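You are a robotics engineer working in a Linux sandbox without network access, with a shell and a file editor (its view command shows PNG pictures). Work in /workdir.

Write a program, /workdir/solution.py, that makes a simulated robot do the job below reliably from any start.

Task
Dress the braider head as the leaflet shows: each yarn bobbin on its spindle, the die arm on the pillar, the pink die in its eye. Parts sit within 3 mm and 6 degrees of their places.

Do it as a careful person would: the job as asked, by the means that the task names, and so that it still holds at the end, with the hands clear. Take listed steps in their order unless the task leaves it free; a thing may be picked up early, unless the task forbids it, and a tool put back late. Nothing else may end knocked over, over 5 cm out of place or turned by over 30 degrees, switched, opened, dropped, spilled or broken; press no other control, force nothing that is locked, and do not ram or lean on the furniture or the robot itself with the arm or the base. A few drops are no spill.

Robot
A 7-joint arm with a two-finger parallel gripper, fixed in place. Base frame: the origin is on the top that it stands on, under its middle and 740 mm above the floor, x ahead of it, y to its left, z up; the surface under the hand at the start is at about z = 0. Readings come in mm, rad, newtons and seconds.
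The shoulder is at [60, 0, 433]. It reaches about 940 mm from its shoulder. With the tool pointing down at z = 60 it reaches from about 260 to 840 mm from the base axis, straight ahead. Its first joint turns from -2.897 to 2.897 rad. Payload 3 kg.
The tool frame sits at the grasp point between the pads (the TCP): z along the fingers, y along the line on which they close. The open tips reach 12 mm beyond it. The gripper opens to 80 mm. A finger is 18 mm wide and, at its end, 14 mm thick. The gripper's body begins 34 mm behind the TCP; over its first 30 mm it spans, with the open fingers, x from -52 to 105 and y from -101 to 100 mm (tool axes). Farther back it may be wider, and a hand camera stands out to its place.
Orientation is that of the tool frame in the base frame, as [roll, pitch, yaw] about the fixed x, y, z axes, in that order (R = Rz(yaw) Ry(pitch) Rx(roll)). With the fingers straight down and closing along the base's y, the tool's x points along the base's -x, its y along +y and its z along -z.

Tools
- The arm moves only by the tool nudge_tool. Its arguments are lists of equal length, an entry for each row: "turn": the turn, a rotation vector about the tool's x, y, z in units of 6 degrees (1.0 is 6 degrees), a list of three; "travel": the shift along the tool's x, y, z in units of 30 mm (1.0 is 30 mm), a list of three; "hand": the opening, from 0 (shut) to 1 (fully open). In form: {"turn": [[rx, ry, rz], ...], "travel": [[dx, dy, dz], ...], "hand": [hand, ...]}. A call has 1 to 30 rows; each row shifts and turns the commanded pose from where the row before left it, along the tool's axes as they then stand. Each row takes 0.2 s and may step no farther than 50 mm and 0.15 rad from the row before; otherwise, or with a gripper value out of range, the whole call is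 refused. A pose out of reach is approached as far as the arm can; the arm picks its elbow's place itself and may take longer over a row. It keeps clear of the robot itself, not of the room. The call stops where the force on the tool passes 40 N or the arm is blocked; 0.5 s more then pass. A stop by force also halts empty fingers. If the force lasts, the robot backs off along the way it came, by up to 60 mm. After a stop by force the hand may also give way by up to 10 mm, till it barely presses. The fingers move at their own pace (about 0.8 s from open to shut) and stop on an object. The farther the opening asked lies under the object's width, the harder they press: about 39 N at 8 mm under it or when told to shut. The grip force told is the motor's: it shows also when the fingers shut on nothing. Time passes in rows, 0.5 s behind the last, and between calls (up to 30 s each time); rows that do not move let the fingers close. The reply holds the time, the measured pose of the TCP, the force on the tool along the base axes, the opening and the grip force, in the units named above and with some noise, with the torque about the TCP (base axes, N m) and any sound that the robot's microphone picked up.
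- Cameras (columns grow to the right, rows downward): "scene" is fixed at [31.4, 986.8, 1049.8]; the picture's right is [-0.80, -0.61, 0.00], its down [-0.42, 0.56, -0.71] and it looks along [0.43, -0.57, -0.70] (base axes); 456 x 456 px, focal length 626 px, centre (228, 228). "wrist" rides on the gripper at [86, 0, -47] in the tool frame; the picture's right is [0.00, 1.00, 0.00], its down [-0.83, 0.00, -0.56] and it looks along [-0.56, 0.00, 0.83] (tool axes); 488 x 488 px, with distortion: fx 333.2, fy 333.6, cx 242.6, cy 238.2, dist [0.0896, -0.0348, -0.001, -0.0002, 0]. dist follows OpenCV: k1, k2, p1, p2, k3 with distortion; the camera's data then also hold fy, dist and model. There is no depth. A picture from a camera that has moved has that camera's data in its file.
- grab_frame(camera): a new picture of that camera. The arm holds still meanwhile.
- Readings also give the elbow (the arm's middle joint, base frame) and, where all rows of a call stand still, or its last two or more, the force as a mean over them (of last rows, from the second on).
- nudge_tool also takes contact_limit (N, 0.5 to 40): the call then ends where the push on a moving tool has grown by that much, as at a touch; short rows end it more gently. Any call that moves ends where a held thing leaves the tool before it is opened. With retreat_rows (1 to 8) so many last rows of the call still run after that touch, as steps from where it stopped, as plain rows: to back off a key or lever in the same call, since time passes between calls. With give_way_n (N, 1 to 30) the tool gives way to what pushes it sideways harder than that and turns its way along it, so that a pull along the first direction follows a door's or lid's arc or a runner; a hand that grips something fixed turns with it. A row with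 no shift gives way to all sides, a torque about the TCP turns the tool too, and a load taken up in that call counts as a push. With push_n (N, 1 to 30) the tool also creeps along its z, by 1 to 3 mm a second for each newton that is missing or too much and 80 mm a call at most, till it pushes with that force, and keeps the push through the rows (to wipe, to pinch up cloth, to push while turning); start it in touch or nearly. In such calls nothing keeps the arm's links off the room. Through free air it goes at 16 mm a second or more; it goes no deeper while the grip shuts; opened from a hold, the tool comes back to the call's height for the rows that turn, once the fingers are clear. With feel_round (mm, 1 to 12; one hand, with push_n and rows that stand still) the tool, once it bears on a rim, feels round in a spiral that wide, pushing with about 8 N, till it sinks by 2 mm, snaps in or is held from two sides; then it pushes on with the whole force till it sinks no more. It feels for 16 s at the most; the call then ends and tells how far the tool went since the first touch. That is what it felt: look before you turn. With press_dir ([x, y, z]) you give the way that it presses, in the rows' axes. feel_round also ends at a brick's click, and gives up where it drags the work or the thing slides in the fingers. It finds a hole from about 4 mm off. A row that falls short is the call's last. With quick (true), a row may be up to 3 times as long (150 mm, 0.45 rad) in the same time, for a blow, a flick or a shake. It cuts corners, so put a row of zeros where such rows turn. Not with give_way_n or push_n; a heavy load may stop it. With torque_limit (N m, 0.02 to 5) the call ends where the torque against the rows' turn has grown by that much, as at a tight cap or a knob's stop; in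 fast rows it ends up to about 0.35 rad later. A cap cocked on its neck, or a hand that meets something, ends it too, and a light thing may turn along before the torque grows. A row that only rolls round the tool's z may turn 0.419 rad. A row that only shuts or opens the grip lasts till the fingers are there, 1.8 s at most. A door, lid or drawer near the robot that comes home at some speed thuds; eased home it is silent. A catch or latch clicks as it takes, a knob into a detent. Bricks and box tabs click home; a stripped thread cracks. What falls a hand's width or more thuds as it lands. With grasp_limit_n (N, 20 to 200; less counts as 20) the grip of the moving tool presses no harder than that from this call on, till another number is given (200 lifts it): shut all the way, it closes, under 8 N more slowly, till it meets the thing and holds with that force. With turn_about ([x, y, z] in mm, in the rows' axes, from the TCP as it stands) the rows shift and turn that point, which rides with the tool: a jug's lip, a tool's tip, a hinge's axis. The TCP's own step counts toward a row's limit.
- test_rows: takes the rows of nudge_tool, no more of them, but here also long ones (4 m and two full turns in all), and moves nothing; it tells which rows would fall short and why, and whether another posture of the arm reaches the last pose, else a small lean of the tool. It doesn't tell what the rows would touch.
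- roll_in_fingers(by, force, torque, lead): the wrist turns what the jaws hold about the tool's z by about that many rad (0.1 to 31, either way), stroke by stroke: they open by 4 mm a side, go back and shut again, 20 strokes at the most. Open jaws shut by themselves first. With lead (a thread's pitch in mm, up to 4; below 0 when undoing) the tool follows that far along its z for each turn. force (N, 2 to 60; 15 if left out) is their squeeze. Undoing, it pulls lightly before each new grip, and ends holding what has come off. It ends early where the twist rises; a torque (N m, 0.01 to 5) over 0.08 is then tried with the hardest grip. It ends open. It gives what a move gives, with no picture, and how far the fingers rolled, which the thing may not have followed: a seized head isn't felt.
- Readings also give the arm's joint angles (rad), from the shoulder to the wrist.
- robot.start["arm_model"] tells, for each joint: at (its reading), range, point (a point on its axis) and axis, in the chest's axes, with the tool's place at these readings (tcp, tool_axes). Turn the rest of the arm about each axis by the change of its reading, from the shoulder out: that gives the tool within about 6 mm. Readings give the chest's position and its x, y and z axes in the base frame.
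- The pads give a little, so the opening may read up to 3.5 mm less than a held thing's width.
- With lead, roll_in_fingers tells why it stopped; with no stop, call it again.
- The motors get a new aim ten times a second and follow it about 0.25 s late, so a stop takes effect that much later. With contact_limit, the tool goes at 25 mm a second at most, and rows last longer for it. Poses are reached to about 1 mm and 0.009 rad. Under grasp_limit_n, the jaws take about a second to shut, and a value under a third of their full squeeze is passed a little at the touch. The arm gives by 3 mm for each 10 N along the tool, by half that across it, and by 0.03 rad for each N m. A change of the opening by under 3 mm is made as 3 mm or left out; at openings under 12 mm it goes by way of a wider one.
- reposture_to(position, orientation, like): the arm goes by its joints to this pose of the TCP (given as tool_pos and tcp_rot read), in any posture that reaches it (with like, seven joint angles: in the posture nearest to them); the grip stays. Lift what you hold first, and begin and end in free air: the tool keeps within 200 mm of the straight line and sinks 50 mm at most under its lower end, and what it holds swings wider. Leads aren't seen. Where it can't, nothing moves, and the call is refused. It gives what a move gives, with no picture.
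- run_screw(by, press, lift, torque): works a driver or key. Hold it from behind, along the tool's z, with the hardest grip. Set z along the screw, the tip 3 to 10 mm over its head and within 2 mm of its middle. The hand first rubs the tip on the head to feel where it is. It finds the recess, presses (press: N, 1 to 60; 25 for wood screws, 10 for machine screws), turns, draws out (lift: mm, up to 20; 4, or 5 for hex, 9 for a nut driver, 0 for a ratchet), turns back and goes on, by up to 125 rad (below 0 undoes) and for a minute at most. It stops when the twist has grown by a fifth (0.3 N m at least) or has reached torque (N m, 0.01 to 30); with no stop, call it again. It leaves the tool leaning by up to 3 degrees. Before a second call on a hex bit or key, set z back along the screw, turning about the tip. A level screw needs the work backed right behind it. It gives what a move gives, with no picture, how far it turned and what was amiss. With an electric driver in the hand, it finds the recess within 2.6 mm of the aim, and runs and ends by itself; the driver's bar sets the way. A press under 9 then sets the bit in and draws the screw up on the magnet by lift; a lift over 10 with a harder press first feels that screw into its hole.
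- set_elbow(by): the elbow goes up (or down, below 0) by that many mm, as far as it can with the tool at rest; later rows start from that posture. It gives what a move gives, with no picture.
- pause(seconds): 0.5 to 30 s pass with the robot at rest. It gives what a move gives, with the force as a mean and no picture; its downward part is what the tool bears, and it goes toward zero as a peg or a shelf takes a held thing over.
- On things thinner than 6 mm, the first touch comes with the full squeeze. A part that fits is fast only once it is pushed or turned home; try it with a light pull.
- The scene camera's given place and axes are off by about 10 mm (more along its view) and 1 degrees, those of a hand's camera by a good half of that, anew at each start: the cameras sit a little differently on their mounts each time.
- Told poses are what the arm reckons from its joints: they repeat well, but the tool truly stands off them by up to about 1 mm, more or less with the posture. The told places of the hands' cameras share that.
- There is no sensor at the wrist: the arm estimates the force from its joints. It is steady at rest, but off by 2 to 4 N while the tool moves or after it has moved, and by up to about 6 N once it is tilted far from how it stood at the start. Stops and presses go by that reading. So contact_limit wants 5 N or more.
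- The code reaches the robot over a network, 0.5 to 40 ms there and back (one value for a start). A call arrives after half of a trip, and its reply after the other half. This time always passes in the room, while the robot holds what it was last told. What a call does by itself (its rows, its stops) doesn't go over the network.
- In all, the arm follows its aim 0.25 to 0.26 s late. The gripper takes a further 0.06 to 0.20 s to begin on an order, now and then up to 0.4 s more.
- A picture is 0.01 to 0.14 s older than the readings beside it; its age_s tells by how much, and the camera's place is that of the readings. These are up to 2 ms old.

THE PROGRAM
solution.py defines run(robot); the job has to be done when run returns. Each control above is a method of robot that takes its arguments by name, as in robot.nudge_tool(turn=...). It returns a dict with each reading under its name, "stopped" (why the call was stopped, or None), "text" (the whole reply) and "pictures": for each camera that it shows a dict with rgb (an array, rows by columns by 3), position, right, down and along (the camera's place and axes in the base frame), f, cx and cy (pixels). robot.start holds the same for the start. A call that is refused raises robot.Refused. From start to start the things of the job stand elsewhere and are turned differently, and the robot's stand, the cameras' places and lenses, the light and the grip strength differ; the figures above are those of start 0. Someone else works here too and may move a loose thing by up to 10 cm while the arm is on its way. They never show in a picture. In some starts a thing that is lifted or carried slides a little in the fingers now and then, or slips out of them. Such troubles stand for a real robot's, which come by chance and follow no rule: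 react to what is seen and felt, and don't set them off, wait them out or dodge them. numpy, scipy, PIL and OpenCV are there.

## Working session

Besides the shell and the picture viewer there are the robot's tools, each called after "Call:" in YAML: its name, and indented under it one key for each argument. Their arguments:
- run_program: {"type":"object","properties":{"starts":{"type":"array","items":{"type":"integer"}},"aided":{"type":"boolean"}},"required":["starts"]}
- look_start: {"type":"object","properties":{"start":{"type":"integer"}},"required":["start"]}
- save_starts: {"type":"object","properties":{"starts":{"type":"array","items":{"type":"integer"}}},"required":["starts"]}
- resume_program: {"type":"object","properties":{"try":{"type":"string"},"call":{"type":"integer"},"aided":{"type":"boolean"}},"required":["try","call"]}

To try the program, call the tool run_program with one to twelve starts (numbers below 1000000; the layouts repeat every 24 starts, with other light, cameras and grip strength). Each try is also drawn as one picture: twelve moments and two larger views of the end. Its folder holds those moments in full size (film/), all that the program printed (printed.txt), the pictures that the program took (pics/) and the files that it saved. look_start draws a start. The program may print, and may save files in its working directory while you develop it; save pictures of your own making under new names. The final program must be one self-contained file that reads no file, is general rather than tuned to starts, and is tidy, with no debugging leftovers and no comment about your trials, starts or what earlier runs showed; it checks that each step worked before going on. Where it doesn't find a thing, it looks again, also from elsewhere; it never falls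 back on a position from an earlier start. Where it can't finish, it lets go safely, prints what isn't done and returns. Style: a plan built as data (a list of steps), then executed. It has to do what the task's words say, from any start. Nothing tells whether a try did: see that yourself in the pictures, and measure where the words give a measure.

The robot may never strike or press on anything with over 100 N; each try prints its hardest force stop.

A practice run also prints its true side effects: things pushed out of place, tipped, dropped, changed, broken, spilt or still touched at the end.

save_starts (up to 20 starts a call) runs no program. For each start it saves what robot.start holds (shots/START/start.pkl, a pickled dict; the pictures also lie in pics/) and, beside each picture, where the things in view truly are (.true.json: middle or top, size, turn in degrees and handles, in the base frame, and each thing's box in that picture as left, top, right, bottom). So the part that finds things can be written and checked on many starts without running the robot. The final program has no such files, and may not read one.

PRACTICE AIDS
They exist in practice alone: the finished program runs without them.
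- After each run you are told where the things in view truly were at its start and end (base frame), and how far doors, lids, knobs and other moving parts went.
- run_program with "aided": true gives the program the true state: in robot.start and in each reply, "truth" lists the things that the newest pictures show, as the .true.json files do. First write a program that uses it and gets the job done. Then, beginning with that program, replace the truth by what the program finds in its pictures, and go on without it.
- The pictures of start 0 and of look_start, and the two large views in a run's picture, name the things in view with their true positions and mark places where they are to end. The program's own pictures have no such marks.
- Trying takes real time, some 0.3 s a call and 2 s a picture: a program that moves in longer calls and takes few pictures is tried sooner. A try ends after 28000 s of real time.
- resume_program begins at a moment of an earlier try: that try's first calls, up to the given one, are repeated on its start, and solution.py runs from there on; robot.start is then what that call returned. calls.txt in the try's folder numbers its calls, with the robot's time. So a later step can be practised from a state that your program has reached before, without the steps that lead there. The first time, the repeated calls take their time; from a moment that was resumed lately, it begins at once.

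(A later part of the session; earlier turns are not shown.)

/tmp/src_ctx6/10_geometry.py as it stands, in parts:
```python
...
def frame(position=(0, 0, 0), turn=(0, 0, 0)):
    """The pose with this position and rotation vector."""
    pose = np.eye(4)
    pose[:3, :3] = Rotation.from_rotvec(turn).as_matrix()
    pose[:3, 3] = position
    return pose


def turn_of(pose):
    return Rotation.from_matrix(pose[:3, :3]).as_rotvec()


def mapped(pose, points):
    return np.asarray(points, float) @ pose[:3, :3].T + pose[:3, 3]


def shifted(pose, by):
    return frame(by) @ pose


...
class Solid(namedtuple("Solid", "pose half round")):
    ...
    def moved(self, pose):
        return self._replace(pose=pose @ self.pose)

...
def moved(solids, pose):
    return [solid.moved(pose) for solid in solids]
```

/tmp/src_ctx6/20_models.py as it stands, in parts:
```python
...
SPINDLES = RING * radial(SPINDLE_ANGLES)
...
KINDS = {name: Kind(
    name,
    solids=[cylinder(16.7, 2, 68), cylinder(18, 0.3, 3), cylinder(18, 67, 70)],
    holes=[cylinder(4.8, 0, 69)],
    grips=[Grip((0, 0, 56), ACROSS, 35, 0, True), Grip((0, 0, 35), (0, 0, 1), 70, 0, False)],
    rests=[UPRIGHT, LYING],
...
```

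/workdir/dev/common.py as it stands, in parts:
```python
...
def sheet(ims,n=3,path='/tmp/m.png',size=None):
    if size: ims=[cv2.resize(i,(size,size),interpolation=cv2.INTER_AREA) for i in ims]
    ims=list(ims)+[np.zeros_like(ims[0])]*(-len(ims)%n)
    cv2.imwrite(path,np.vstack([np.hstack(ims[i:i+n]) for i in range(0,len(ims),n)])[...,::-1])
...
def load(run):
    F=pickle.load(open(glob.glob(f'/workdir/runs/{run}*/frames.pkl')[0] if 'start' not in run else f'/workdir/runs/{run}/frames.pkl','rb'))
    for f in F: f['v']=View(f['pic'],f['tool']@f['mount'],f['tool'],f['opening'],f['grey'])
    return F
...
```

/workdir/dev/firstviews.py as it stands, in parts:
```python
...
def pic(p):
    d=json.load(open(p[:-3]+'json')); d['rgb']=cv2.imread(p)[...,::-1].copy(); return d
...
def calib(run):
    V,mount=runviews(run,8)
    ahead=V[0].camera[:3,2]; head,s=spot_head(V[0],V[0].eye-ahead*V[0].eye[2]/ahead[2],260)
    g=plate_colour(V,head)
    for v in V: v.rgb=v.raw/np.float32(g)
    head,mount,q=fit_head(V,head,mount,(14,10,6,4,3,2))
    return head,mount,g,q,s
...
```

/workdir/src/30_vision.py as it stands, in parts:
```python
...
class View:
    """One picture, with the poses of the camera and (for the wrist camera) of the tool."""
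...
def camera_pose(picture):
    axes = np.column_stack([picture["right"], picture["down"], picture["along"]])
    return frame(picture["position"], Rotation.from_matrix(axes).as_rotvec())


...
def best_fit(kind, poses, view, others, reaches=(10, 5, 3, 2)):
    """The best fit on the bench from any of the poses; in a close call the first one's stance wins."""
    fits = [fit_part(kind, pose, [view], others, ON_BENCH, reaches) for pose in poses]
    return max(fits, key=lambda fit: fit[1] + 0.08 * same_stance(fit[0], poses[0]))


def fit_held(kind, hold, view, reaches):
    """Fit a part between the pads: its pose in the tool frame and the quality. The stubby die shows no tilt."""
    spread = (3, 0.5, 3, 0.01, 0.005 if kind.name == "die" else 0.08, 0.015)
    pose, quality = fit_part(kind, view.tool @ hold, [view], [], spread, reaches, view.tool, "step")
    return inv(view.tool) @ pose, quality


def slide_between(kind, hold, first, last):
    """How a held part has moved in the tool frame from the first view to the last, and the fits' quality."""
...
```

View /tmp/a.png

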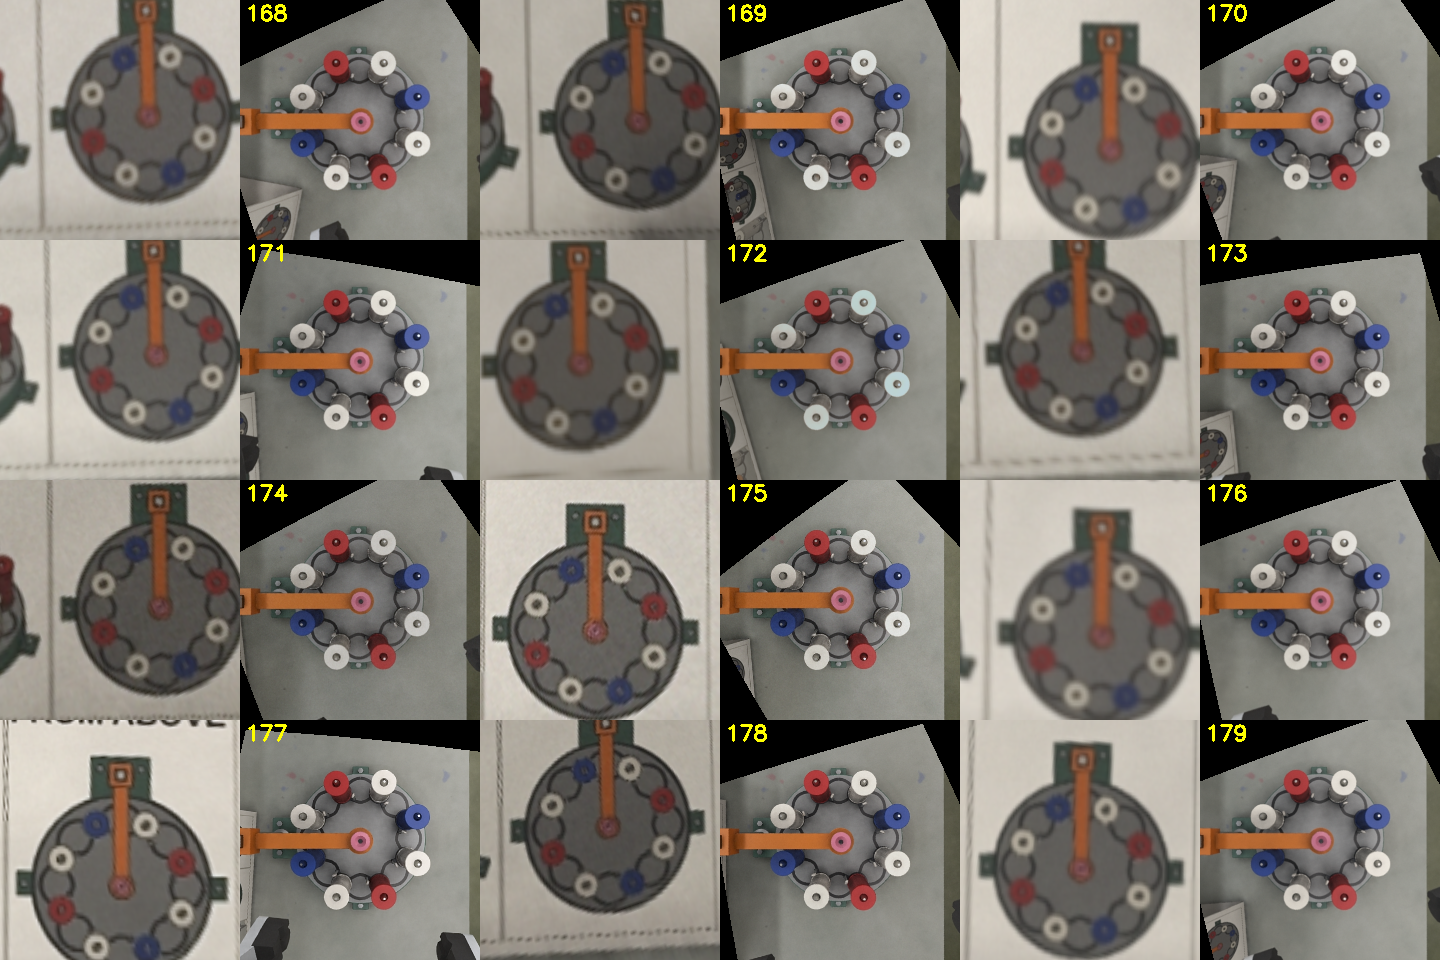

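```bash
cd /workdir; sed -n 232,335p runs/036_start179/calls.txt | awk '{printf "%s:%s:%s  ", $1,$2,substr($4,1,4)}'; echo; ls runs/036_start179/pics/*.png | sed 's/.*\///;s/_wrist.png//' | tr '\n' ' '; cat runs/036_start179/pics/003_wrist.json | head -c 600
```

```text
232:374.4:nudg  233:378.3:nudg  234:378.3:grab  235:379.7:nudg  236:382.6:nudg  237:386.3:nudg  238:388.8:nudg  239:390.1:nudg  240:391.0:nudg  241:392.9:nudg  242:392.9:grab  243:393.0:test  244:395.1:nudg  245:396.1:nudg  246:397.0:nudg  247:400.2:repo  248:401.6:nudg  249:401.6:grab  250:403.9:test  251:406.2:nudg  252:406.2:grab  253:407.7:nudg  254:411.0:nudg  255:411.0:test  256:412.1:nudg  257:413.1:nudg  258:413.1:grab  259:418.5:nudg  260:418.5:grab  261:420.6:nudg  262:422.1:nudg  263:423.4:nudg  264:423.4:grab  265:425.1:nudg  266:426.5:nudg  267:427.8:nudg  268:429.1:nudg  269:430.5:nudg  270:441.1:nudg  271:442.6:nudg  272:444.5:nudg  273:444.5:grab  274:445.9:nudg  275:448.9:nudg  276:459.7:nudg  277:461.2:nudg  278:463.1:nudg  279:464.8:nudg  280:465.0:test  281:468.4:nudg  282:469.6:nudg  283:470.5:nudg  284:470.5:test  285:472.8:nudg  286:474.1:nudg  287:475.0:nudg  288:476.6:repo  289:477.9:nudg  290:478.0:grab  291:479.6:repo  292:480.9:nudg  293:480.9:grab  294:483.2:repo  295:484.6:nudg  296:486.1:nudg  297:486.1:grab  298:486.5:test  299:488.0:nudg  300:491.1:repo  301:492.5:nudg  302:494.0:nudg  303:494.0:grab  304:494.4:test  305:495.9:nudg  306:499.2:repo  307:500.5:nudg  308:500.5:grab  309:501.7:test  310:504.0:nudg  311:504.0:grab  312:505.5:nudg  313:508.8:nudg  314:508.8:test  315:510.4:nudg  316:511.4:nudg  317:511.4:grab  318:515.4:nudg  319:519.2:nudg  320:519.3:grab  321:520.6:nudg  322:523.5:nudg  323:527.4:nudg  324:530.0:nudg  325:531.3:nudg  326:532.2:nudg  327:534.1:nudg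  328:534.1:grab  329:534.2:test  330:536.3:nudg  331:537.4:nudg  332:538.3:nudg  333:539.9:repo  334:541.2:nudg  335:542.6:nudg  
000_scene.png 000 003 007 011 014 018 022 025 029 032 037 045 052 059 066 069 073 076 080 087 090 099 107 111 118 124 133 141 144 151 154 163 171 174 181 183 192 200 203 209 213 222 229 232 239 241 250 257 261 267 270 279 286 290 296 298 302 312 331 334 338 344 350 353 359 362 371 379 384 387 394 397 405 414 419 422 428 430 438 446 {"position": [493.7, 143.4, 414.2], "right": [-0.3094, 0.951, -0.0019], "down": [0.9381, 0.3055, 0.1632], "along": [0.1558, 0.0488, -0.9866], "f": 333.2, "cx": 242.6, "cy": 238.2, "fy": 333.6, "dist": [0.0896, -0.0348, -0.001, -0.0002, 0], "model": "radial", "age_s": 0.03}
```

```bash
cd /workdir; python3 - <<'E'
import cv2,numpy as np
ns=['279','286','290','296','298','302','312','331','334']
ims=[]
for n in ns:
    im=cv2.imread(f'runs/036_start179/pics/{n}_wrist.png'); cv2.putText(im,n,(5,25),0,.9,(0,255,255),2); ims.append(im)
cv2.imwrite('/tmp/b.png',np.vstack([np.hstack(ims[i:i+3]) for i in (0,3,6)]))
E
sed -n '/^def slide_between/,/^def /p' src/30_vision.py; sed -n '/^def fit_part/,/^def /p' src/30_vision.py
```

```text
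def slide_between(kind, hold, first, last):
    """How a held part has moved in the tool frame from the first view to the last, and the fits' quality."""
    def better(plain, other):
        return other if other[1] > plain[1] + 0.08 else plain

    then = better(*(fit_held(kind, hold, first, reaches) for reaches in ((5, 4, 3), (12, 6, 4, 3))))
    now = better(*(fit_held(kind, then[0], last, reaches) for reaches in ((4, 3), (24, 12, 6, 4, 3))))
    then = better(fit_held(kind, now[0], first, (4, 3)), then)
    return now[0] @ inv(then[0]), min(now[1], then[1] + 0.08)


def same_stance(one, other):
def fit_part(kind, pose, views, others, spread, reaches=(10, 5, 3, 2), pivot=None, pattern="fall"):
    """Fit a part's pose to its edges; also gives the share of them that agree.

    The spread is that of its shift along, and its turn about, the axes of the pivot.
    """
    pivot = frame(Part(kind, pose).middle) if pivot is None else pivot
    spread, values = np.array(spread, float), np.zeros(6)
    images = [view.tinted(kind.tint) for view in views]

    def posed(values):
        return pivot @ frame(values[:3], values[3:]) @ inv(pivot) @ pose

    def misses(values):
        now = posed(values)
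        return np.concatenate([((view.project(mapped(now, marks)) - pixels) * normals).sum(1)
                               for view, marks, pixels, normals in found])

    for reach in reaches:
        now = posed(values)
        found, sought = [], 0
        for view, image in zip(views, images):
            points, tangents, outward = part_marks(kind, now, view, others)
            if len(points):
                hit = trace(view, image, points, tangents, outward, reach, pattern)
                good = hit.strength > 0.045
                found.append((view, mapped(inv(now), points[good]), hit.pixels[good], hit.normals[good]))
                sought += len(points)
        if sum(len(entry[1]) for entry in found) < 10:
            return pose, 0.0
        values = adjust(misses, values, spread, max(0.5, reach / 4))
    slack = max(1.3, 200 / norm(views[-1].eye - pivot[:3, 3]))
    return posed(values), (abs(misses(values)) < slack).sum() / sought


def colour_masks(rgb, white=1.05):
```

View /tmp/b.png

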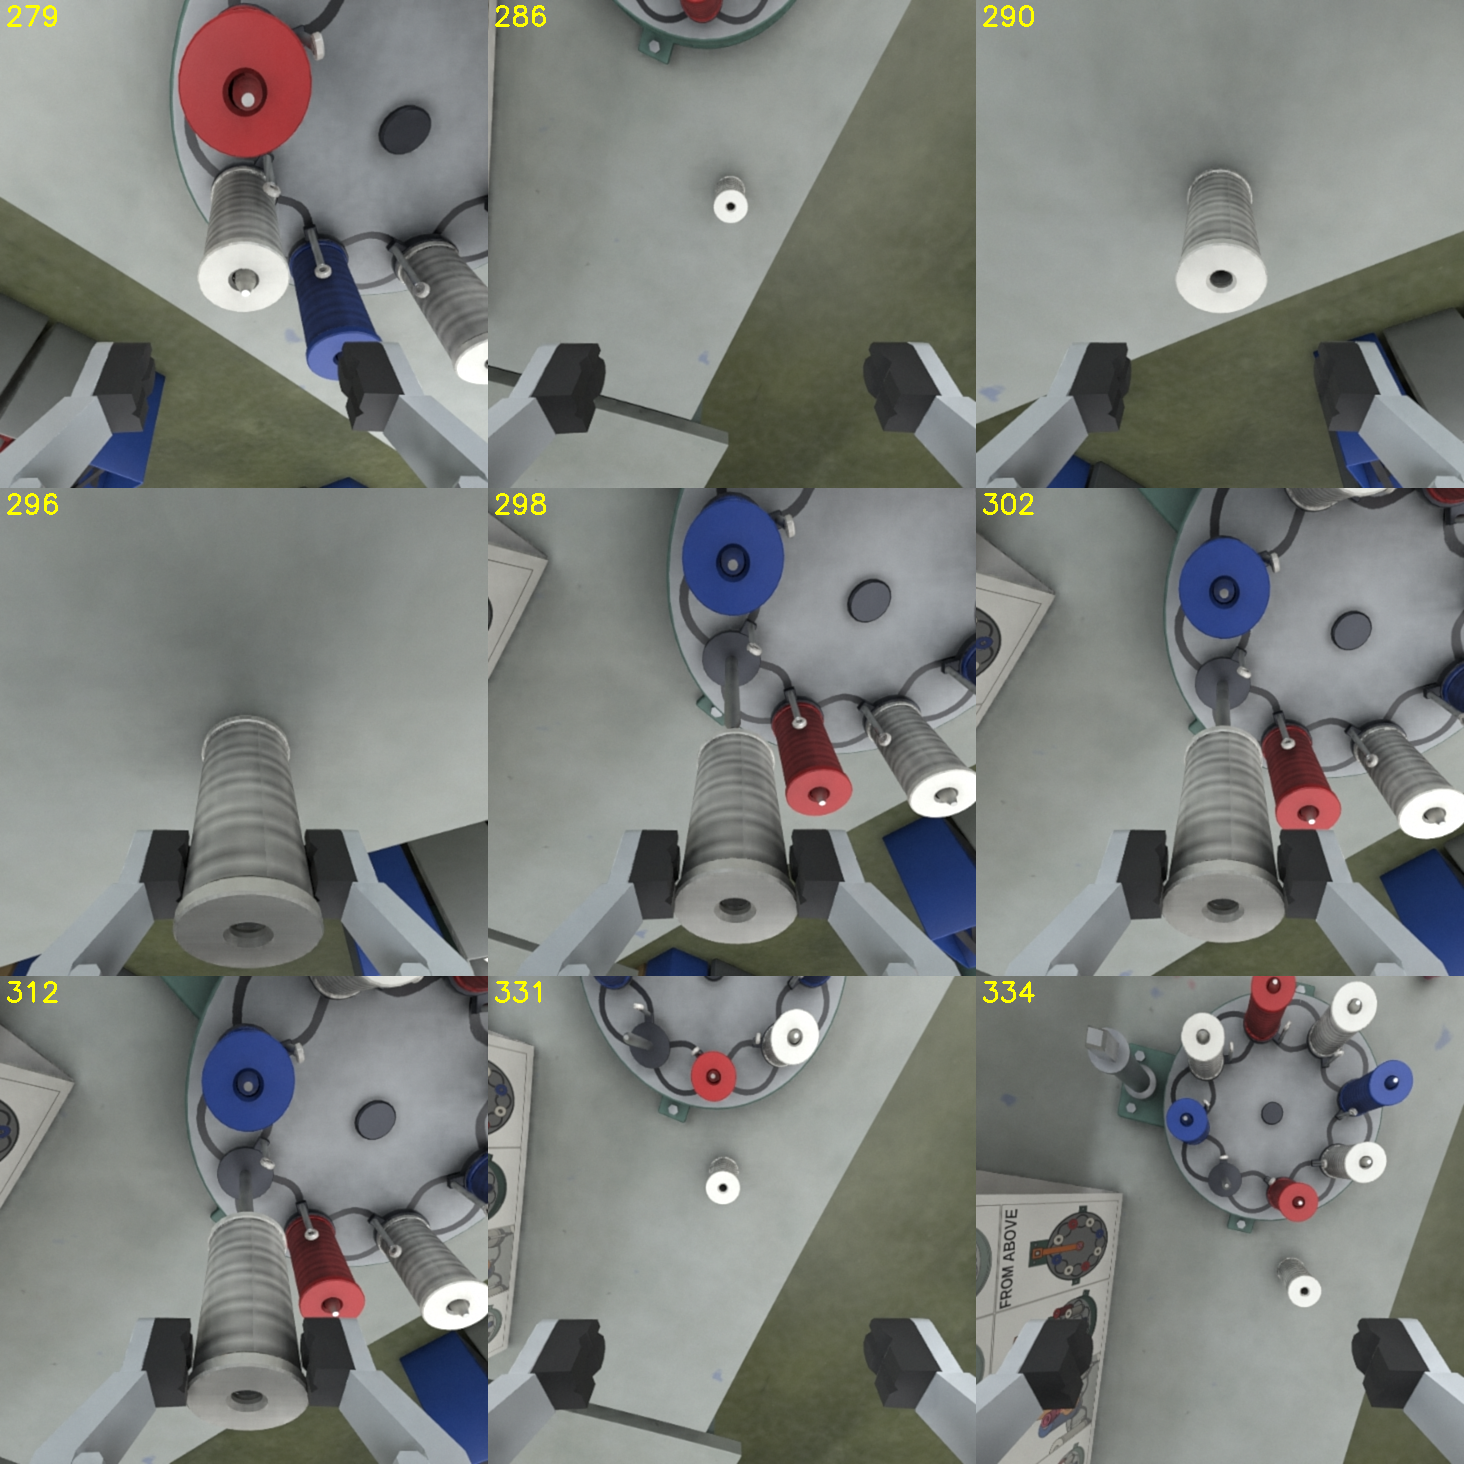

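```bash
cd /workdir; cat dev/firstviews.py | head -50; sed -n '/^def fit_held/,/^def slide_between/p' src/30_vision.py; sed -n '/^class View/,/^def /p' src/30_vision.py; sed -n '/^def part_marks/,/^def /p' src/30_vision.py;  sed -n '/^def trace/,/^def /p' src/30_vision.py
```

```text
exec(open('/workdir/dev/common.py').read())
import os
def pic(p):
    d=json.load(open(p[:-3]+'json')); d['rgb']=cv2.imread(p)[...,::-1].copy(); return d
def runviews(run,n=None):
    P=sorted(glob.glob(f'/workdir/runs/{run}/pics/*wrist.png'))
    R=np.column_stack([[0,1,0],[-0.83,0,-0.56],[-0.56,0,0.83]])
    mount=frame((86,0,-47),Rotation.from_matrix(R).as_rotvec())
    V=[]
    for p in P[1:n]:
        d=pic(p); c=camera_pose(d); V.append(View(d,c,c@inv(mount)))
    return V,mount
def calib(run):
    V,mount=runviews(run,8)
    ahead=V[0].camera[:3,2]; head,s=spot_head(V[0],V[0].eye-ahead*V[0].eye[2]/ahead[2],260)
    g=plate_colour(V,head)
    for v in V: v.rgb=v.raw/np.float32(g)
    head,mount,q=fit_head(V,head,mount,(14,10,6,4,3,2))
    return head,mount,g,q,s
if __name__=='__main__' and len(sys.argv)>1 and sys.argv[1]=='all':
    out={}
    for r in sorted(glob.glob('/workdir/runs/0[23]*_start*')):
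        r=r.split('/')[-1]
        if int(r[:3])<26: continue
        try: out[r]=calib(r)
        except Exception as e: print(r,e)
    pickle.dump(out,open('/workdir/dev/calibs.pkl','wb'))
def fit_held(kind, hold, view, reaches):
    """Fit a part between the pads: its pose in the tool frame and the quality. The stubby die shows no tilt."""
    spread = (3, 0.5, 3, 0.01, 0.005 if kind.name == "die" else 0.08, 0.015)
    pose, quality = fit_part(kind, view.tool @ hold, [view], [], spread, reaches, view.tool, "step")
    return inv(view.tool) @ pose, quality


def slide_between(kind, hold, first, last):
class View:
    """One picture, with the poses of the camera and (for the wrist camera) of the tool."""

    def __init__(self, picture, camera, tool=None, opening=80.0, grey=(128, 128, 128)):
        self.raw = np.asarray(picture["rgb"], np.float32)
        self.focal = np.array([picture["f"], picture.get("fy", picture["f"])])
        self.centre = np.array([picture["cx"], picture["cy"]])
        self.lens = picture.get("dist", np.zeros(5))
        self.camera, self.tool = camera, tool
        self.fingers = [] if tool is None else moved(fingers(opening), tool)
        self.rgb = self.raw / np.float32(grey)

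    @property
    def eye(self):
        return self.camera[:3, 3]

    def project(self, points, camera=None):
        """Pixels of points; those behind the camera or far aside land outside the picture."""
        local = mapped(inv(self.camera if camera is None else camera), points)
        x, y = np.moveaxis(np.clip(local[..., :2] / np.maximum(local[..., 2:], 1e-3), -0.95, 0.95), -1, 0)
        k1, k2, p1, p2, k3 = self.lens
        r2 = x * x + y * y
        gain = 1 + r2 * (k1 + r2 * (k2 + r2 * k3))
        bent = np.stack([x * gain + 2 * p1 * x * y + p2 * (r2 + 2 * x * x),
                         y * gain + 2 * p2 * x * y + p1 * (r2 + 2 * y * y)], -1)
        return bent * self.focal + self.centre

    def tinted(self, tint):
        return self.rgb @ np.float32(tint)

    def sample(self, image, points):
        """The image's values at a 2-D array of points; NaN outside it."""
        return read_pixels(image, self.project(points))

    def shows(self, points, solids=(), border=4):
        """Which points lie in the picture, hidden by neither the fingers nor the solids."""
        pixels = self.project(points)
        shown = ((pixels > border) & (pixels < np.array(self.raw.shape[1::-1]) - 1 - border)).all(1)
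        for finger in self.fingers:
            shown &= ~finger.hides(self.eye, points, 1.0)
        for solid in solids:
            shown &= ~solid.hides(self.eye, points, -0.2)
        return shown


def camera_pose(picture):
def part_marks(kind, pose, view, others):
    """The edges of a part that a view should show: points, tangents and the way toward the darker side."""
    solids = moved(kind.solids, pose)
    gap = np.clip(norm(view.eye - pose[:3, 3]) / 70, 2, 4)
    found = [solid.edges(view.eye, gap) for solid in solids]
    for hole in moved(kind.holes, pose):
        points, first, second = hole.rims(gap)
        along = [normal @ hole.pose[:3, 2] for normal in (first, second)]
        end = (along[0] + along[1])[:, None] * hole.pose[:3, 2]
        mouth = (unit(view.eye - points) * end).sum(1) > 0.45
        found.append((points[mouth], np.cross(first, second)[mouth], (end - first - second)[mouth]))
    points, tangents, outward = map(np.vstack, zip(*found))
    shown = view.shows(points, solids + list(others))
    return points[shown], tangents[shown], outward[shown]


def fit_part(kind, pose, views, others, spread, reaches=(10, 5, 3, 2), pivot=None, pattern="fall"):
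def trace(view, image, points, tangents, outward, reach, pattern="fall"):
    """Search up to reach pixels across model edges for a fall, any step or a dark line in the image."""
    pixels = view.project(points)
    normals = unit((view.project(points + 0.3 * tangents) - pixels)[:, ::-1] * [1, -1])
    normals *= np.sign(((view.project(points + 0.3 * outward) - pixels) * normals).sum(1))[:, None]
    offsets = np.arange(-reach - 7, reach + 7.1, 0.5)
    profiles = read_pixels(image, pixels[:, None] + offsets[:, None] * normals[:, None])
    if pattern == "line":
        response = 16 * ndimage.gaussian_filter1d(profiles, 4, order=2, truncate=3.5)
    else:
        response = -4 * ndimage.gaussian_filter1d(profiles, 1.6, order=1)
    response = np.nan_to_num(abs(response) if pattern == "step" else response)[:, 14:-14]
    peak = response.argmax(1)
    inner = np.clip(peak, 1, response.shape[1] - 2)
    before, at, after = (response[np.arange(len(peak)), inner + side] for side in (-1, 0, 1))
    offset = 0.5 * (inner + np.clip((before - after) / np.minimum(2 * (before - 2 * at + after), -1e-9), -1, 1))
    return Trace(pixels + (offset - reach)[:, None] * normals, normals, np.where(peak == inner, at, 0))


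def adjust(misses, values, spread, tolerance):
```

```bash
cd /workdir; cat dev/common.py; cat > /tmp/s179.py <<'E'
exec(open('/workdir/dev/firstviews.py').read().split("if __name__")[0])
np.set_printoptions(precision=2,suppress=True)
r='036_start179'
head,mount,g,q,s=calib(r)
def V(n,op=35):
    d=pic(f'/workdir/runs/{r}/pics/{n}_wrist.png'); c=camera_pose(d)
    R=np.column_stack([[0,1,0],[-0.83,0,-0.56],[-0.56,0,0.83]])
    m0=frame((86,0,-47),Rotation.from_matrix(R).as_rotvec())
    tool=c@inv(m0)
    return View(d,tool@mount,tool,op,g)
kind=KINDS['white bobbin']
v=V(290,57)
ahead=v.camera[:3,2]
first=V(296)
pose=frame((*first.tool[:2,3],0))
pose,qq=best_fit(kind,[pose],v,[],(16,8,4,3)); print(pose[:3,3],qq)
hold=inv(first.tool)@pose
print('hold',hold[:3,3],np.degrees(turn_of(hold)))
for n in (296,298,302,312):
    last=V(n)
    for re in ((4,3),(12,6,4,3),(24,12,6,4,3)):
        p,qq=fit_held(kind,hold,last,re); d=p@inv(hold)
        print(n,re,'q %.2f'%qq,p[:3,3]-hold[:3,3],np.degrees(turn_of(d)))
    sl,qq=slide_between(kind,hold,first,last); print('   slide',(sl@hold-hold)[:3,3],np.degrees(turn_of(sl)),'q %.2f'%qq, 'tool',last.tool[:3,3], 'foot rel head',mapped(inv(head),(last.tool@sl@hold)[:3,3]))
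print(SPINDLES)
E
python3 /tmp/s179.py
```

```text
import glob,pickle,json,sys,time
exec(''.join(open(f).read() for f in sorted(glob.glob('/workdir/src/*.py'))))
np.set_printoptions(precision=2,suppress=True,linewidth=170)
def slant(poses): return np.arccos(np.clip(-np.array(poses)[..., 2, 2], -1, 1))
def rpose(r): return frame(r['tool_pos'],Rotation.from_euler('xyz',r['tcp_rot']).as_rotvec())
def overlay(view,pts,col=(0,255,0),im=None,s=2):
    if im is None: im=cv2.resize(view.raw.astype(np.uint8),None,fx=s,fy=s,interpolation=cv2.INTER_CUBIC)
    if len(pts):
        for u,v in (view.project(np.asarray(pts))+.5)*s-.5: cv2.circle(im,(int(round(u*8)),int(round(v*8))),6,col,-1,cv2.LINE_AA,3)
    return im
def wire(view,solids,col=(0,255,0),im=None,s=2,gap=4):
    P=np.vstack([q.edges(view.eye,gap)[0] for q in solids]); P=P[view.shows(P,solids)]
    return overlay(view,P,col,im,s)
def sheet(ims,n=3,path='/tmp/m.png',size=None):
    if size: ims=[cv2.resize(i,(size,size),interpolation=cv2.INTER_AREA) for i in ims]
    ims=list(ims)+[np.zeros_like(ims[0])]*(-len(ims)%n)
    cv2.imwrite(path,np.vstack([np.hstack(ims[i:i+n]) for i in range(0,len(ims),n)])[...,::-1])
def draw_fit(kind,pose,view,others=(),im=None,s=2,col=(0,255,0)):
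    return overlay(view,part_marks(kind,pose,view,others)[0],col,im,s)
def load(run):
    F=pickle.load(open(glob.glob(f'/workdir/runs/{run}*/frames.pkl')[0] if 'start' not in run else f'/workdir/runs/{run}/frames.pkl','rb'))
    for f in F: f['v']=View(f['pic'],f['tool']@f['mount'],f['tool'],f['opening'],f['grey'])
    return F
def fitpic(f,s=2,crop=False):
    v=f['v']; im=overlay(v,[],s=s)
    for name,p0,p1,q in f.get('fits',[]):
        draw_fit(KINDS[name],p1,v,(),im,s)
        if crop:
            uv=v.project(np.vstack([x.rims(4)[0] for x in moved(KINDS[name].solids,p1)]))*s; c=(uv.min(0)+uv.max(0))/2; h=int(np.ptp(uv,axis=0).max()/2+20)
            im=cv2.getRectSubPix(im,(2*h,2*h),tuple(np.clip(c,0,488*s-1)))
    return im
[749.39 291.09  -0.04] 0.5958904109589042
hold [ 0.18  0.26 58.42] [  95.81 -152.1     0.15]
296 (4, 3) q 0.62 [-0.23  0.05 -0.71] [ 0.03 -0.36 -0.  ]
296 (12, 6, 4, 3) q 0.79 [-2.16  0.37 -0.16] [-0.22 -1.05 -0.  ]
296 (24, 12, 6, 4, 3) q 0.79 [-2.15  0.36 -0.17] [-0.22 -1.05 -0.  ]
   slide [-0.03  0.    0.01] [ 0.02 -0.    0.  ] q 0.78 tool [749.41 291.07  58.37] foot rel head [239.04 128.91  -0.07]
298 (4, 3) q 0.26 [0.02 0.56 0.4 ] [-0.06  0.17  0.  ]
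298 (12, 6, 4, 3) q 0.44 [-3.18  2.58  0.83] [-1.14 -1.71 -0.03]
298 (24, 12, 6, 4, 3) q 0.73 [-16.22   0.79  10.77] [-0.56 -3.88 -0.04]
   slide [-8.34  1.31  0.86] [-0.45 -5.27 -0.1 ] q 0.50 tool [591.18 129.27 195.88] foot rel head [ 85.72 -26.11 136.6 ]
302 (4, 3) q 0.28 [ 0.77  0.41 -0.09] [0.05 0.16 0.  ]
302 (12, 6, 4, 3) q 0.59 [-7.6   1.74 -1.19] [-0.68 -5.79 -0.07]
302 (24, 12, 6, 4, 3) q 0.65 [-9.29  1.66 -0.08] [-0.64 -8.2  -0.1 ]
   slide [-7.23  1.41  0.28] [-0.49 -7.24 -0.13] q 0.63 tool [589.5  126.85 198.13] foot rel head [ 79.46 -33.87 138.99]
312 (4, 3) q 0.29 [ 1.41 -0.01 -0.94] [ 0.09  0.   -0.  ]
312 (12, 6, 4, 3) q 0.64 [-7.55  1.6   0.19] [-0.57 -6.11 -0.06]
312 (24, 12, 6, 4, 3) q 0.63 [-7.59  1.6   0.1 ] [-0.56 -6.25 -0.06]
   slide [-5.54  1.36  0.44] [-0.43 -5.22 -0.11] q 0.64 tool [588.13 125.05 195.13] foot rel head [ 77.16 -35.9  136.01]
[[ 81.3  -33.68   0.  ]
 [ 33.68 -81.3    0.  ]
 [-33.68 -81.3    0.  ]
 [-81.3  -33.68   0.  ]
 [-81.3   33.68   0.  ]
 [-33.68  81.3    0.  ]
 [ 33.68  81.3    0.  ]
 [ 81.3   33.68   0.  ]]
```

```bash
cd /workdir; ls runs/*/frames.pkl | sed 's/runs\///;s/_start.*//' | uniq -c | tr '\n' ' '; nproc; cat > dev/slides.py <<'E'
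exec(open('/workdir/dev/common.py').read())
out=[]
for p in sorted(glob.glob('/workdir/runs/0[23]*/frames.pkl')):
    r=p.split('/')[-2]
    if int(r[:3])<24: continue
    try: F=pickle.load(open(p,'rb'))
    except Exception as e: print(r,e); continue
    for i,f in enumerate(F):
        if not f.get('held') or i==0: continue
        k=i
        while k>=0 and F[k].get('held'): k-=1
        if k<0: continue
        g=F[k]; kind=KINDS[f['held']]
        c=[ps for n,ps,pl in g['parts'] if n==kind.name and not pl]
        if not c: continue
        pose=min(c,key=lambda ps:min(norm(s.pose[:3,3]-g['tool'][:3,3]) for s in moved(kind.solids,ps)))
        keep=lambda f:{a:f[a] for a in('pic','tool','mount','opening','grey','truth')}
        a,b=keep(g),keep(f)
        for d in (a,b): d['pic']=dict(d['pic'],rgb=cv2.imencode('.png',d['pic']['rgb'])[1])
        out.append((r,i,kind.name,inv(g['tool'])@pose,a,b))
pickle.dump(out,open('/tmp/pairs.pkl','wb')); print(len(out))
E
time python3 dev/slides.py; ls -la /tmp/pairs.pkl
```

```text
     10 011       6 014       5 015       1 016       4 017       4 018       4 019       4 020       4 021       1 022       1 023       1 024       4 025      12 026      12 027       2 028      12 029      12 030      12 032       1 033       1 034 2
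731
-rw-r--r-- 1 agent agent 435672196 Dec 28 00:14 /tmp/pairs.pkl
real	0m14.346s
user	0m11.354s
sys	0m2.203s
```

```bash
cd /workdir; cat > dev/slides2.py <<'E'
exec(open('/workdir/dev/common.py').read())
from multiprocessing import Pool
P=pickle.load(open('/tmp/pairs.pkl','rb'))
def V(f): return View(dict(f['pic'],rgb=cv2.imdecode(f['pic']['rgb'],1)),f['tool']@f['mount'],f['tool'],f['opening'],f['grey'])
def better(plain, other): return other if other[1] > plain[1] + 0.08 else plain
def job(n):
    r,i,name,hold,a,b=P[n]; kind=KINDS[name]; first,last=V(a),V(b)
    if last.fingers and b['opening']<5: return None
    old=slide_between(kind,hold,first,last)
    then = better(*(fit_held(kind, hold, first, reaches) for reaches in ((5, 4, 3), (12, 6, 4, 3))))
    plain=fit_held(kind,then[0],last,(4,3))
    t=time.process_time()
    starts=list(product((-16,-8,0,8,16),(-6,0,6,12)))
    many=[fit_held(kind,shifted(then[0],(x,0,z)),last,(12,6,4,3)) for x,z in starts]
    return dict(n=n,r=r,i=i,name=name,hold=hold,old=old,then=then,plain=plain,many=many,t=time.process_time()-t,op=b['opening'])
if __name__=='__main__':
    with Pool(2) as p: R=[x for x in p.map(job,range(len(P)),8) if x]
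    pickle.dump(R,open('/tmp/slides.pkl','wb')); print(len(R),np.mean([x['t'] for x in R]))
E
export OMP_NUM_THREADS=1 OPENBLAS_NUM_THREADS=1; time python3 dev/slides2.py
```

```text
729 0.25257631621947907
real	2m8.907s
user	4m12.503s
sys	0m2.483s
```

```bash
cd /workdir; cat > /tmp/an.py <<'E'
exec(open('/workdir/dev/common.py').read())
np.set_printoptions(precision=1)
R=pickle.load(open('/tmp/slides.pkl','rb'))
for x in R:
    best=max(x['many'],key=lambda f:f[1]); then=x['then']; h=x['hold']
    now=best if best[1]>x['plain'][1]+0.08 else x['plain']
    sl=now[0]@inv(then[0]); o,oq=x['old']
    a=(sl@h-h)[:3,3]; b=(o@h-h)[:3,3]
    if max(norm(a),norm(b))>2 or oq<0.6:
        print(x['n'],x['r'],x['name'][:7],'then %.2f plain %.2f'%(then[1],x['plain'][1]),'| old',b,'%.1f'%np.degrees(turn_of(o)[1]),'%.2f'%oq,'| new',a,'%.1f'%np.degrees(turn_of(sl)[1]),'%.2f'%now[1],'***' if norm(a-b)>2 else '')
E
python3 /tmp/an.py
```

```text
22 025_start51 blue bo then 0.73 plain 0.73 | old [ 0.7 -0.2 -1.5] 0.5 0.73 | new [ 0.8 -0.1 -1.9] -0.0 0.73 
27 025_start51 white b then 0.72 plain 0.63 | old [0.2 0.2 0.3] 0.5 0.63 | new [ 0.8  0.2 -2.7] 1.8 0.81 ***
37 025_start53 white b then 0.46 plain 0.61 | old [-0.3  0.1  0.1] -0.1 0.55 | new [-0.3  0.1  0. ] -0.2 0.61 
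60 025_start56 white b then 0.84 plain 0.57 | old [-0.1  0.5  0. ] -0.5 0.57 | new [-1.1 -0.1 -5.6] -0.2 0.72 ***
62 025_start56 die arm then 0.68 plain 0.71 | old [-2.1 -0.1  7.3] -3.7 0.71 | new [-2.2 -0.1  7.4] -3.7 0.71 
66 025_start56 die then 0.80 plain 0.49 | old [-0.5 -0.1  2.3] 0.0 0.72 | new [-1.4 -0.1  2.9] 0.0 0.72 
73 025_start56 die then 0.92 plain 0.00 | old [ 1.9 -0.2  1.4] -0.0 0.84 | new [ 1.4 -0.2  1.7] -0.0 0.85 
74 025_start56 die then 0.92 plain 0.00 | old [ 1.8 -0.2  1.5] -0.0 0.92 | new [ 1.8 -0.2  1.5] -0.0 0.92 
77 026_start72 blue bo then 0.40 plain 0.69 | old [ 0.3 -0.  -0.2] -0.1 0.50 | new [ 1.7  0.  -1.7] 4.0 0.88 ***
79 026_start72 white b then 0.67 plain 0.65 | old [ 1.3  0.4 -0.2] 0.6 0.75 | new [ 3.6  0.7 -2.9] 2.1 0.77 ***
81 026_start72 white b then 0.67 plain 0.62 | old [ 0.  -0.   0.2] 0.2 0.71 | new [ -7.2  -0.7 -13.8] 4.1 0.73 ***
82 026_start72 white b then 0.65 plain 0.63 | old [ 0.1  0.2 -0.1] -0.1 0.72 | new [ 0.7  0.1 -3.1] 0.1 0.76 ***
101 026_start74 white b then 0.67 plain 0.66 | old [ 0.2 -0.3 -0.1] -0.0 0.66 | new [ 1.3 -0.4 -2.5] 1.7 0.75 ***
102 026_start74 white b then 0.65 plain 0.55 | old [ 0.5  0.2 -0. ] 0.3 0.55 | new [ 0.5  0.2 -0.2] 0.2 0.55 
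113 026_start75 white b then 0.72 plain 0.55 | old [ 0.2 -0.  -0.3] -0.1 0.55 | new [ 2.6  0.5 -7. ] -1.3 0.68 ***
131 026_start77 blue bo then 0.67 plain 0.70 | old [ 0.3  0.  -0.1] 0.6 0.70 | new [ 2.3  0.  -3.7] 5.0 0.83 ***
145 026_start78 white b then 0.73 plain 0.60 | old [ 0.2 -0.   0.2] 0.2 0.60 | new [ 2.4 -0.3 -1.8] 0.5 0.69 ***
166 026_start80 white b then 0.79 plain 0.73 | old [-0.1 -0.   0.3] 0.2 0.73 | new [ 0.7 -0.1 -3. ] 1.4 0.82 ***
185 026_start82 red bob then 0.76 plain 0.73 | old [ 0.1  0.  -0.2] -0.2 0.73 | new [ 2.2 -0.  -3. ] 2.4 0.88 ***
201 026_start83 white b then 0.74 plain 0.69 | old [-0. -0.  0.] 0.0 0.69 | new [-2.   0.   2.3] -1.6 0.77 ***
208 027_start100 white b then 0.79 plain 0.72 | old [ 1.  -0.1  0.3] 0.8 0.72 | new [ 2.7  0.1 -2.8] 2.7 0.87 ***
221 027_start101 white b then 0.61 plain 0.66 | old [-0.2  0.3  0.6] 0.6 0.66 | new [ -1.1   0.6 -10.4] 3.6 0.80 ***
222 027_start101 white b then 0.85 plain 0.71 | old [ 0.2 -0.   0.1] 0.3 0.71 | new [ 1.9  0.1 -4.4] 1.8 0.80 ***
240 027_start103 white b then 0.69 plain 0.66 | old [ 0.4 -0.1 -0.1] 0.1 0.66 | new [ 2.5 -0.  -3.5] 2.0 0.74 ***
246 027_start104 red bob then 0.80 plain 0.77 | old [ 0.  -0.  -0.2] -0.5 0.77 | new [ 1.1 -0.1 -2.4] 1.5 0.86 ***
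250 027_start104 white b then 0.75 plain 0.60 | old [ 0.5 -0.2 -0.1] 0.2 0.60 | new [ 5.1  0.1 -4.8] 4.8 0.69 ***
253 027_start104 white b then 0.75 plain 0.61 | old [ 0.4 -0.  -0.9] 0.5 0.61 | new [-2.9 -0.  -3.3] -3.1 0.72 ***
254 027_start104 white b then 0.66 plain 0.37 | old [-4.1  1.7 -1.6] -4.2 0.50 | new [-15.8  -0.7  11.8] -0.2 0.82 ***
255 027_start104 white b then 0.66 plain 0.35 | old [-1.   2.1 -0.7] -0.8 0.54 | new [-16.   -0.   -1.6] -2.0 0.79 ***
256 027_start104 white b then 0.66 plain 0.40 | old [-2.3  1.9  0.5] -0.8 0.62 | new [-15.1   0.6  -1.8] -0.8 0.82 ***
257 027_start104 white b then 0.66 plain 0.43 | old [-2.6 -0.1  0.8] -0.9 0.43 | new [-15.5   0.6  -1.4] -1.1 0.82 ***
259 027_start104 die arm then 0.45 plain 0.81 | old [-0.4 -0.1  0.3] -0.1 0.54 | new [-0.6  0.2  0.3] -0.2 0.81 
266 027_start105 white b then 0.61 plain 0.57 | old [ 0.  -0.3 -0. ] 0.0 0.57 | new [ 0.1 -0.3 -0. ] 0.0 0.57 
268 027_start105 white b then 0.71 plain 0.59 | old [-0.4  0.2  0.1] -0.1 0.59 | new [-0.2  0.3  0.1] -0.0 0.59 
278 027_start107 white b then 0.78 plain 0.60 | old [-0.2  0.1  0.1] -0.1 0.60 | new [-0.2  0.1  0.1] -0.1 0.60 
285 027_start96 red bob then 0.67 plain 0.66 | old [0.2 0.  0. ] 0.2 0.66 | new [-0.1  0.  -2.4] -0.7 0.75 ***
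286 027_start96 blue bo then 0.52 plain 0.73 | old [-0.3  0.1  0. ] -0.2 0.60 | new [-0.3  0.1  0. ] -0.2 0.73 
307 027_start98 white b then 0.61 plain 0.75 | old [ 0.4 -0.  -0.2] 0.0 0.74 | new [ 1.1 -0.1 -1.8] 2.2 0.91 
308 027_start98 white b then 0.81 plain 0.73 | old [-0.  -0.1  0.3] 0.3 0.73 | new [ 0.8 -0.  -2.9] 1.6 0.81 ***
327 028_start106 white b then 0.77 plain 0.60 | old [ 0.2 -0.5  0.1] 0.2 0.60 | new [ 0.2 -0.6 -0.4] -0.2 0.60 
346 029_start120 blue bo then 0.45 plain 0.74 | old [ 0.7  0.1 -0. ] 0.3 0.52 | new [ 0.5  0.1 -0.3] -0.1 0.74 
359 029_start121 white b then 0.75 plain 0.67 | old [ 0.5 -0.   0.1] 0.3 0.67 | new [ 3.8  0.2 -2.8] 4.9 0.88 ***
381 029_start123 white b then 0.75 plain 0.65 | old [ 0.2 -0.   0. ] 0.2 0.65 | new [ 4.1 -0.1 -3.4] 3.7 0.77 ***
401 029_start125 white b then 0.72 plain 0.58 | old [ 0.3 -0.1 -0.1] 0.1 0.58 | new [ 0.3 -0.1 -0.6] -0.4 0.58 
402 029_start125 white b then 0.56 plain 0.57 | old [-0.   0.1  0.3] 0.2 0.57 | new [0.1 0.1 0.1] 0.1 0.57 
413 029_start126 white b then 0.86 plain 0.44 | old [0.2 0.3 6.7] 2.4 0.63 | new [-3.2  0.3 11.2] 0.3 0.86 ***
434 029_start128 white b then 0.55 plain 0.47 | old [-0.6 -0.1  0.9] -1.3 0.62 | new [ 1.9 -0.9 -7.2] 1.3 0.67 ***
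448 029_start130 red bob then 0.45 plain 0.76 | old [-0. -0. -0.] -0.0 0.53 | new [-0.1  0.   0. ] -0.0 0.76 
451 029_start130 white b then 0.72 plain 0.67 | old [ 0.3 -0.  -0.1] 0.1 0.67 | new [ 2.   0.1 -1.1] -2.6 0.76 
470 030_start120 blue bo then 0.47 plain 0.71 | old [0.7 0.1 0. ] 0.4 0.55 | new [ 0.5  0.1 -0.3] -0.0 0.71 
493 030_start144 blue bo then 0.38 plain 0.71 | old [ 0.3  0.1 -0.1] 0.1 0.42 | new [ 1.3  0.  -1.6] 3.8 0.79 
496 030_start144 white b then 0.75 plain 0.57 | old [ 0.3 -0.1  0.2] 0.3 0.57 | new [ 0.4 -0.2  0.1] 0.2 0.57 
498 030_start144 white b then 0.66 plain 0.65 | old [0.2 0.1 0.1] 0.2 0.65 | new [-2.   0.2  2.2] -1.8 0.74 ***
528 030_start147 white b then 0.78 plain 0.68 | old [ 0.4 -0.3 -0. ] 0.2 0.68 | new [ 0.7 -0.3 -3.3] 1.5 0.83 ***
538 030_start148 white b then 0.71 plain 0.58 | old [0.1 0.1 0.3] 0.3 0.58 | new [ 0.4  0.2 -0.5] -0.3 0.58 
544 030_start149 red bob then 0.75 plain 0.77 | old [-0.   0.  -0.1] -0.1 0.77 | new [ 1.3  0.1 -2.2] 2.8 0.87 ***
609 032_start37 blue bo then 0.39 plain 0.68 | old [ 0.4  0.2 -0.2] -0.0 0.48 | new [ 0.2  0.2 -0.8] -0.8 0.68 
617 032_start38 red bob then 0.76 plain 0.73 | old [ 0.1 -0.  -0.2] -0.2 0.73 | new [ 1.6 -0.  -1.3] 4.1 0.83 
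623 032_start38 white b then 0.88 plain 0.26 | old [-0.3 -0.2 -0.7] -0.8 0.26 | new [-0.3 -0.2 -1. ] -1.1 0.26 
624 032_start38 white b then 0.88 plain 0.16 | old [ 1.  -0.3  0.1] 0.8 0.16 | new [-11.9   0.1 -10.5] -3.8 0.26 ***
626 032_start38 white b then 0.74 plain 0.59 | old [0.1 0.  0.3] 0.4 0.59 | new [ 3.9  0.6 -4.9] 0.5 0.71 ***
686 032_start44 red bob then 0.35 plain 0.78 | old [-0.  -0.1 -0. ] -0.1 0.43 | new [ 0.1 -0.1 -0.1] -0.0 0.78 
717 032_start47 blue bo then 0.70 plain 0.70 | old [ 0.1 -0.1 -0.4] -1.0 0.70 | new [ 2.5  0.1 -4.2] 2.9 0.86 ***
```

```bash
cd /workdir; cat > /tmp/an2.py <<'E'
exec(open('/workdir/dev/slides2.py').read().split("if __name__")[0])
np.set_printoptions(precision=1)
R=pickle.load(open('/tmp/slides.pkl','rb'))
starts=list(product((-16,-8,0,8,16),(-6,0,6,12)))
for label,sel,margin in (('z>=0 all',[i for i,(x,z) in enumerate(starts) if z>=0],0.15),('six',[i for i,(x,z) in enumerate(starts) if z in(0,12) and x in(-16,0,16)],0.15)):
  print(label)
  for x in R:
    best=max([x['many'][i] for i in sel],key=lambda f:f[1]); then=x['then']; h=x['hold']
    o,oq=x['old']
    if best[1]<=x['plain'][1]+margin and norm((o@h-h)[:3,3])<2: continue
    kind=KINDS[x['name']]; first,last=V(P[x['n']][4]),V(P[x['n']][5])
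    now=best if best[1]>x['plain'][1]+margin else x['plain']
    t2=better(fit_held(kind,now[0],first,(4,3)),then)
    sl=now[0]@inv(t2[0])
    a=(sl@h-h)[:3,3]; b=(o@h-h)[:3,3]
    print(' ',x['n'],x['r'],x['name'][:7],'then %.2f plain %.2f'%(then[1],x['plain'][1]),'| old',b,'%.1f'%np.degrees(turn_of(o)[1]),'%.2f'%oq,'| new',a,'%.1f'%np.degrees(turn_of(sl)[1]),'%.2f'%now[1],'***' if norm(a-b)>2 else '')
ims=[]
for n in (254,255,413,623,624,62):
    for f in P[n][4:6]:
        im=V(f).raw.astype(np.uint8)[188:,94:394].copy(); cv2.putText(im,str(n),(5,25),0,.8,(255,255,0),2); ims.append(im)
sheet(ims,4,'/tmp/b.png')
E
python3 /tmp/an2.py
```

```text
z>=0 all
  27 025_start51 white b then 0.72 plain 0.63 | old [0.2 0.2 0.3] 0.5 0.63 | new [-0.2  0.1  0.5] 0.5 0.81 
  62 025_start56 die arm then 0.68 plain 0.71 | old [-2.1 -0.1  7.3] -3.7 0.71 | new [-2.1 -0.1  7.3] -3.7 0.71 
  66 025_start56 die then 0.80 plain 0.49 | old [-0.5 -0.1  2.3] 0.0 0.72 | new [-1.4 -0.1  2.9] 0.0 0.72 
  73 025_start56 die then 0.92 plain 0.00 | old [ 1.9 -0.2  1.4] -0.0 0.84 | new [ 1.4 -0.2  1.7] -0.0 0.85 
  74 025_start56 die then 0.92 plain 0.00 | old [ 1.8 -0.2  1.5] -0.0 0.92 | new [ 1.8 -0.2  1.5] -0.0 0.92 
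  77 026_start72 blue bo then 0.40 plain 0.69 | old [ 0.3 -0.  -0.2] -0.1 0.50 | new [0.  0.1 0.3] 0.5 0.88 
  254 027_start104 white b then 0.66 plain 0.37 | old [-4.1  1.7 -1.6] -4.2 0.50 | new [-15.8  -0.7  11.8] -0.2 0.82 ***
  255 027_start104 white b then 0.66 plain 0.35 | old [-1.   2.1 -0.7] -0.8 0.54 | new [-16.   -0.   -1.6] -2.0 0.79 ***
  256 027_start104 white b then 0.66 plain 0.40 | old [-2.3  1.9  0.5] -0.8 0.62 | new [-15.1   0.6  -1.8] -0.8 0.82 ***
  257 027_start104 white b then 0.66 plain 0.43 | old [-2.6 -0.1  0.8] -0.9 0.43 | new [-15.5   0.6  -1.4] -1.1 0.82 ***
  307 027_start98 white b then 0.61 plain 0.75 | old [ 0.4 -0.  -0.2] 0.0 0.74 | new [ 0.8 -0.   0.5] 1.1 0.91 
  413 029_start126 white b then 0.86 plain 0.44 | old [0.2 0.3 6.7] 2.4 0.63 | new [-3.2  0.3 11.2] 0.3 0.86 ***
six
  62 025_start56 die arm then 0.68 plain 0.71 | old [-2.1 -0.1  7.3] -3.7 0.71 | new [-2.1 -0.1  7.3] -3.7 0.71 
  66 025_start56 die then 0.80 plain 0.49 | old [-0.5 -0.1  2.3] 0.0 0.72 | new [-0.5 -0.1  2.3] 0.0 0.72 
  73 025_start56 die then 0.92 plain 0.00 | old [ 1.9 -0.2  1.4] -0.0 0.84 | new [ 1.9 -0.2  1.4] -0.0 0.84 
  74 025_start56 die then 0.92 plain 0.00 | old [ 1.8 -0.2  1.5] -0.0 0.92 | new [ 1.8 -0.2  1.5] -0.0 0.92 
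  254 027_start104 white b then 0.66 plain 0.37 | old [-4.1  1.7 -1.6] -4.2 0.50 | new [-15.8  -0.7  11.8] -0.2 0.82 ***
  255 027_start104 white b then 0.66 plain 0.35 | old [-1.   2.1 -0.7] -0.8 0.54 | new [-16.   -0.   -1.6] -2.0 0.79 ***
  256 027_start104 white b then 0.66 plain 0.40 | old [-2.3  1.9  0.5] -0.8 0.62 | new [-15.1   0.6  -1.8] -0.8 0.82 ***
  257 027_start104 white b then 0.66 plain 0.43 | old [-2.6 -0.1  0.8] -0.9 0.43 | new [-15.5   0.6  -1.4] -1.1 0.82 ***
  413 029_start126 white b then 0.86 plain 0.44 | old [0.2 0.3 6.7] 2.4 0.63 | new [-3.2  0.3 11.2] 0.3 0.84 ***
```

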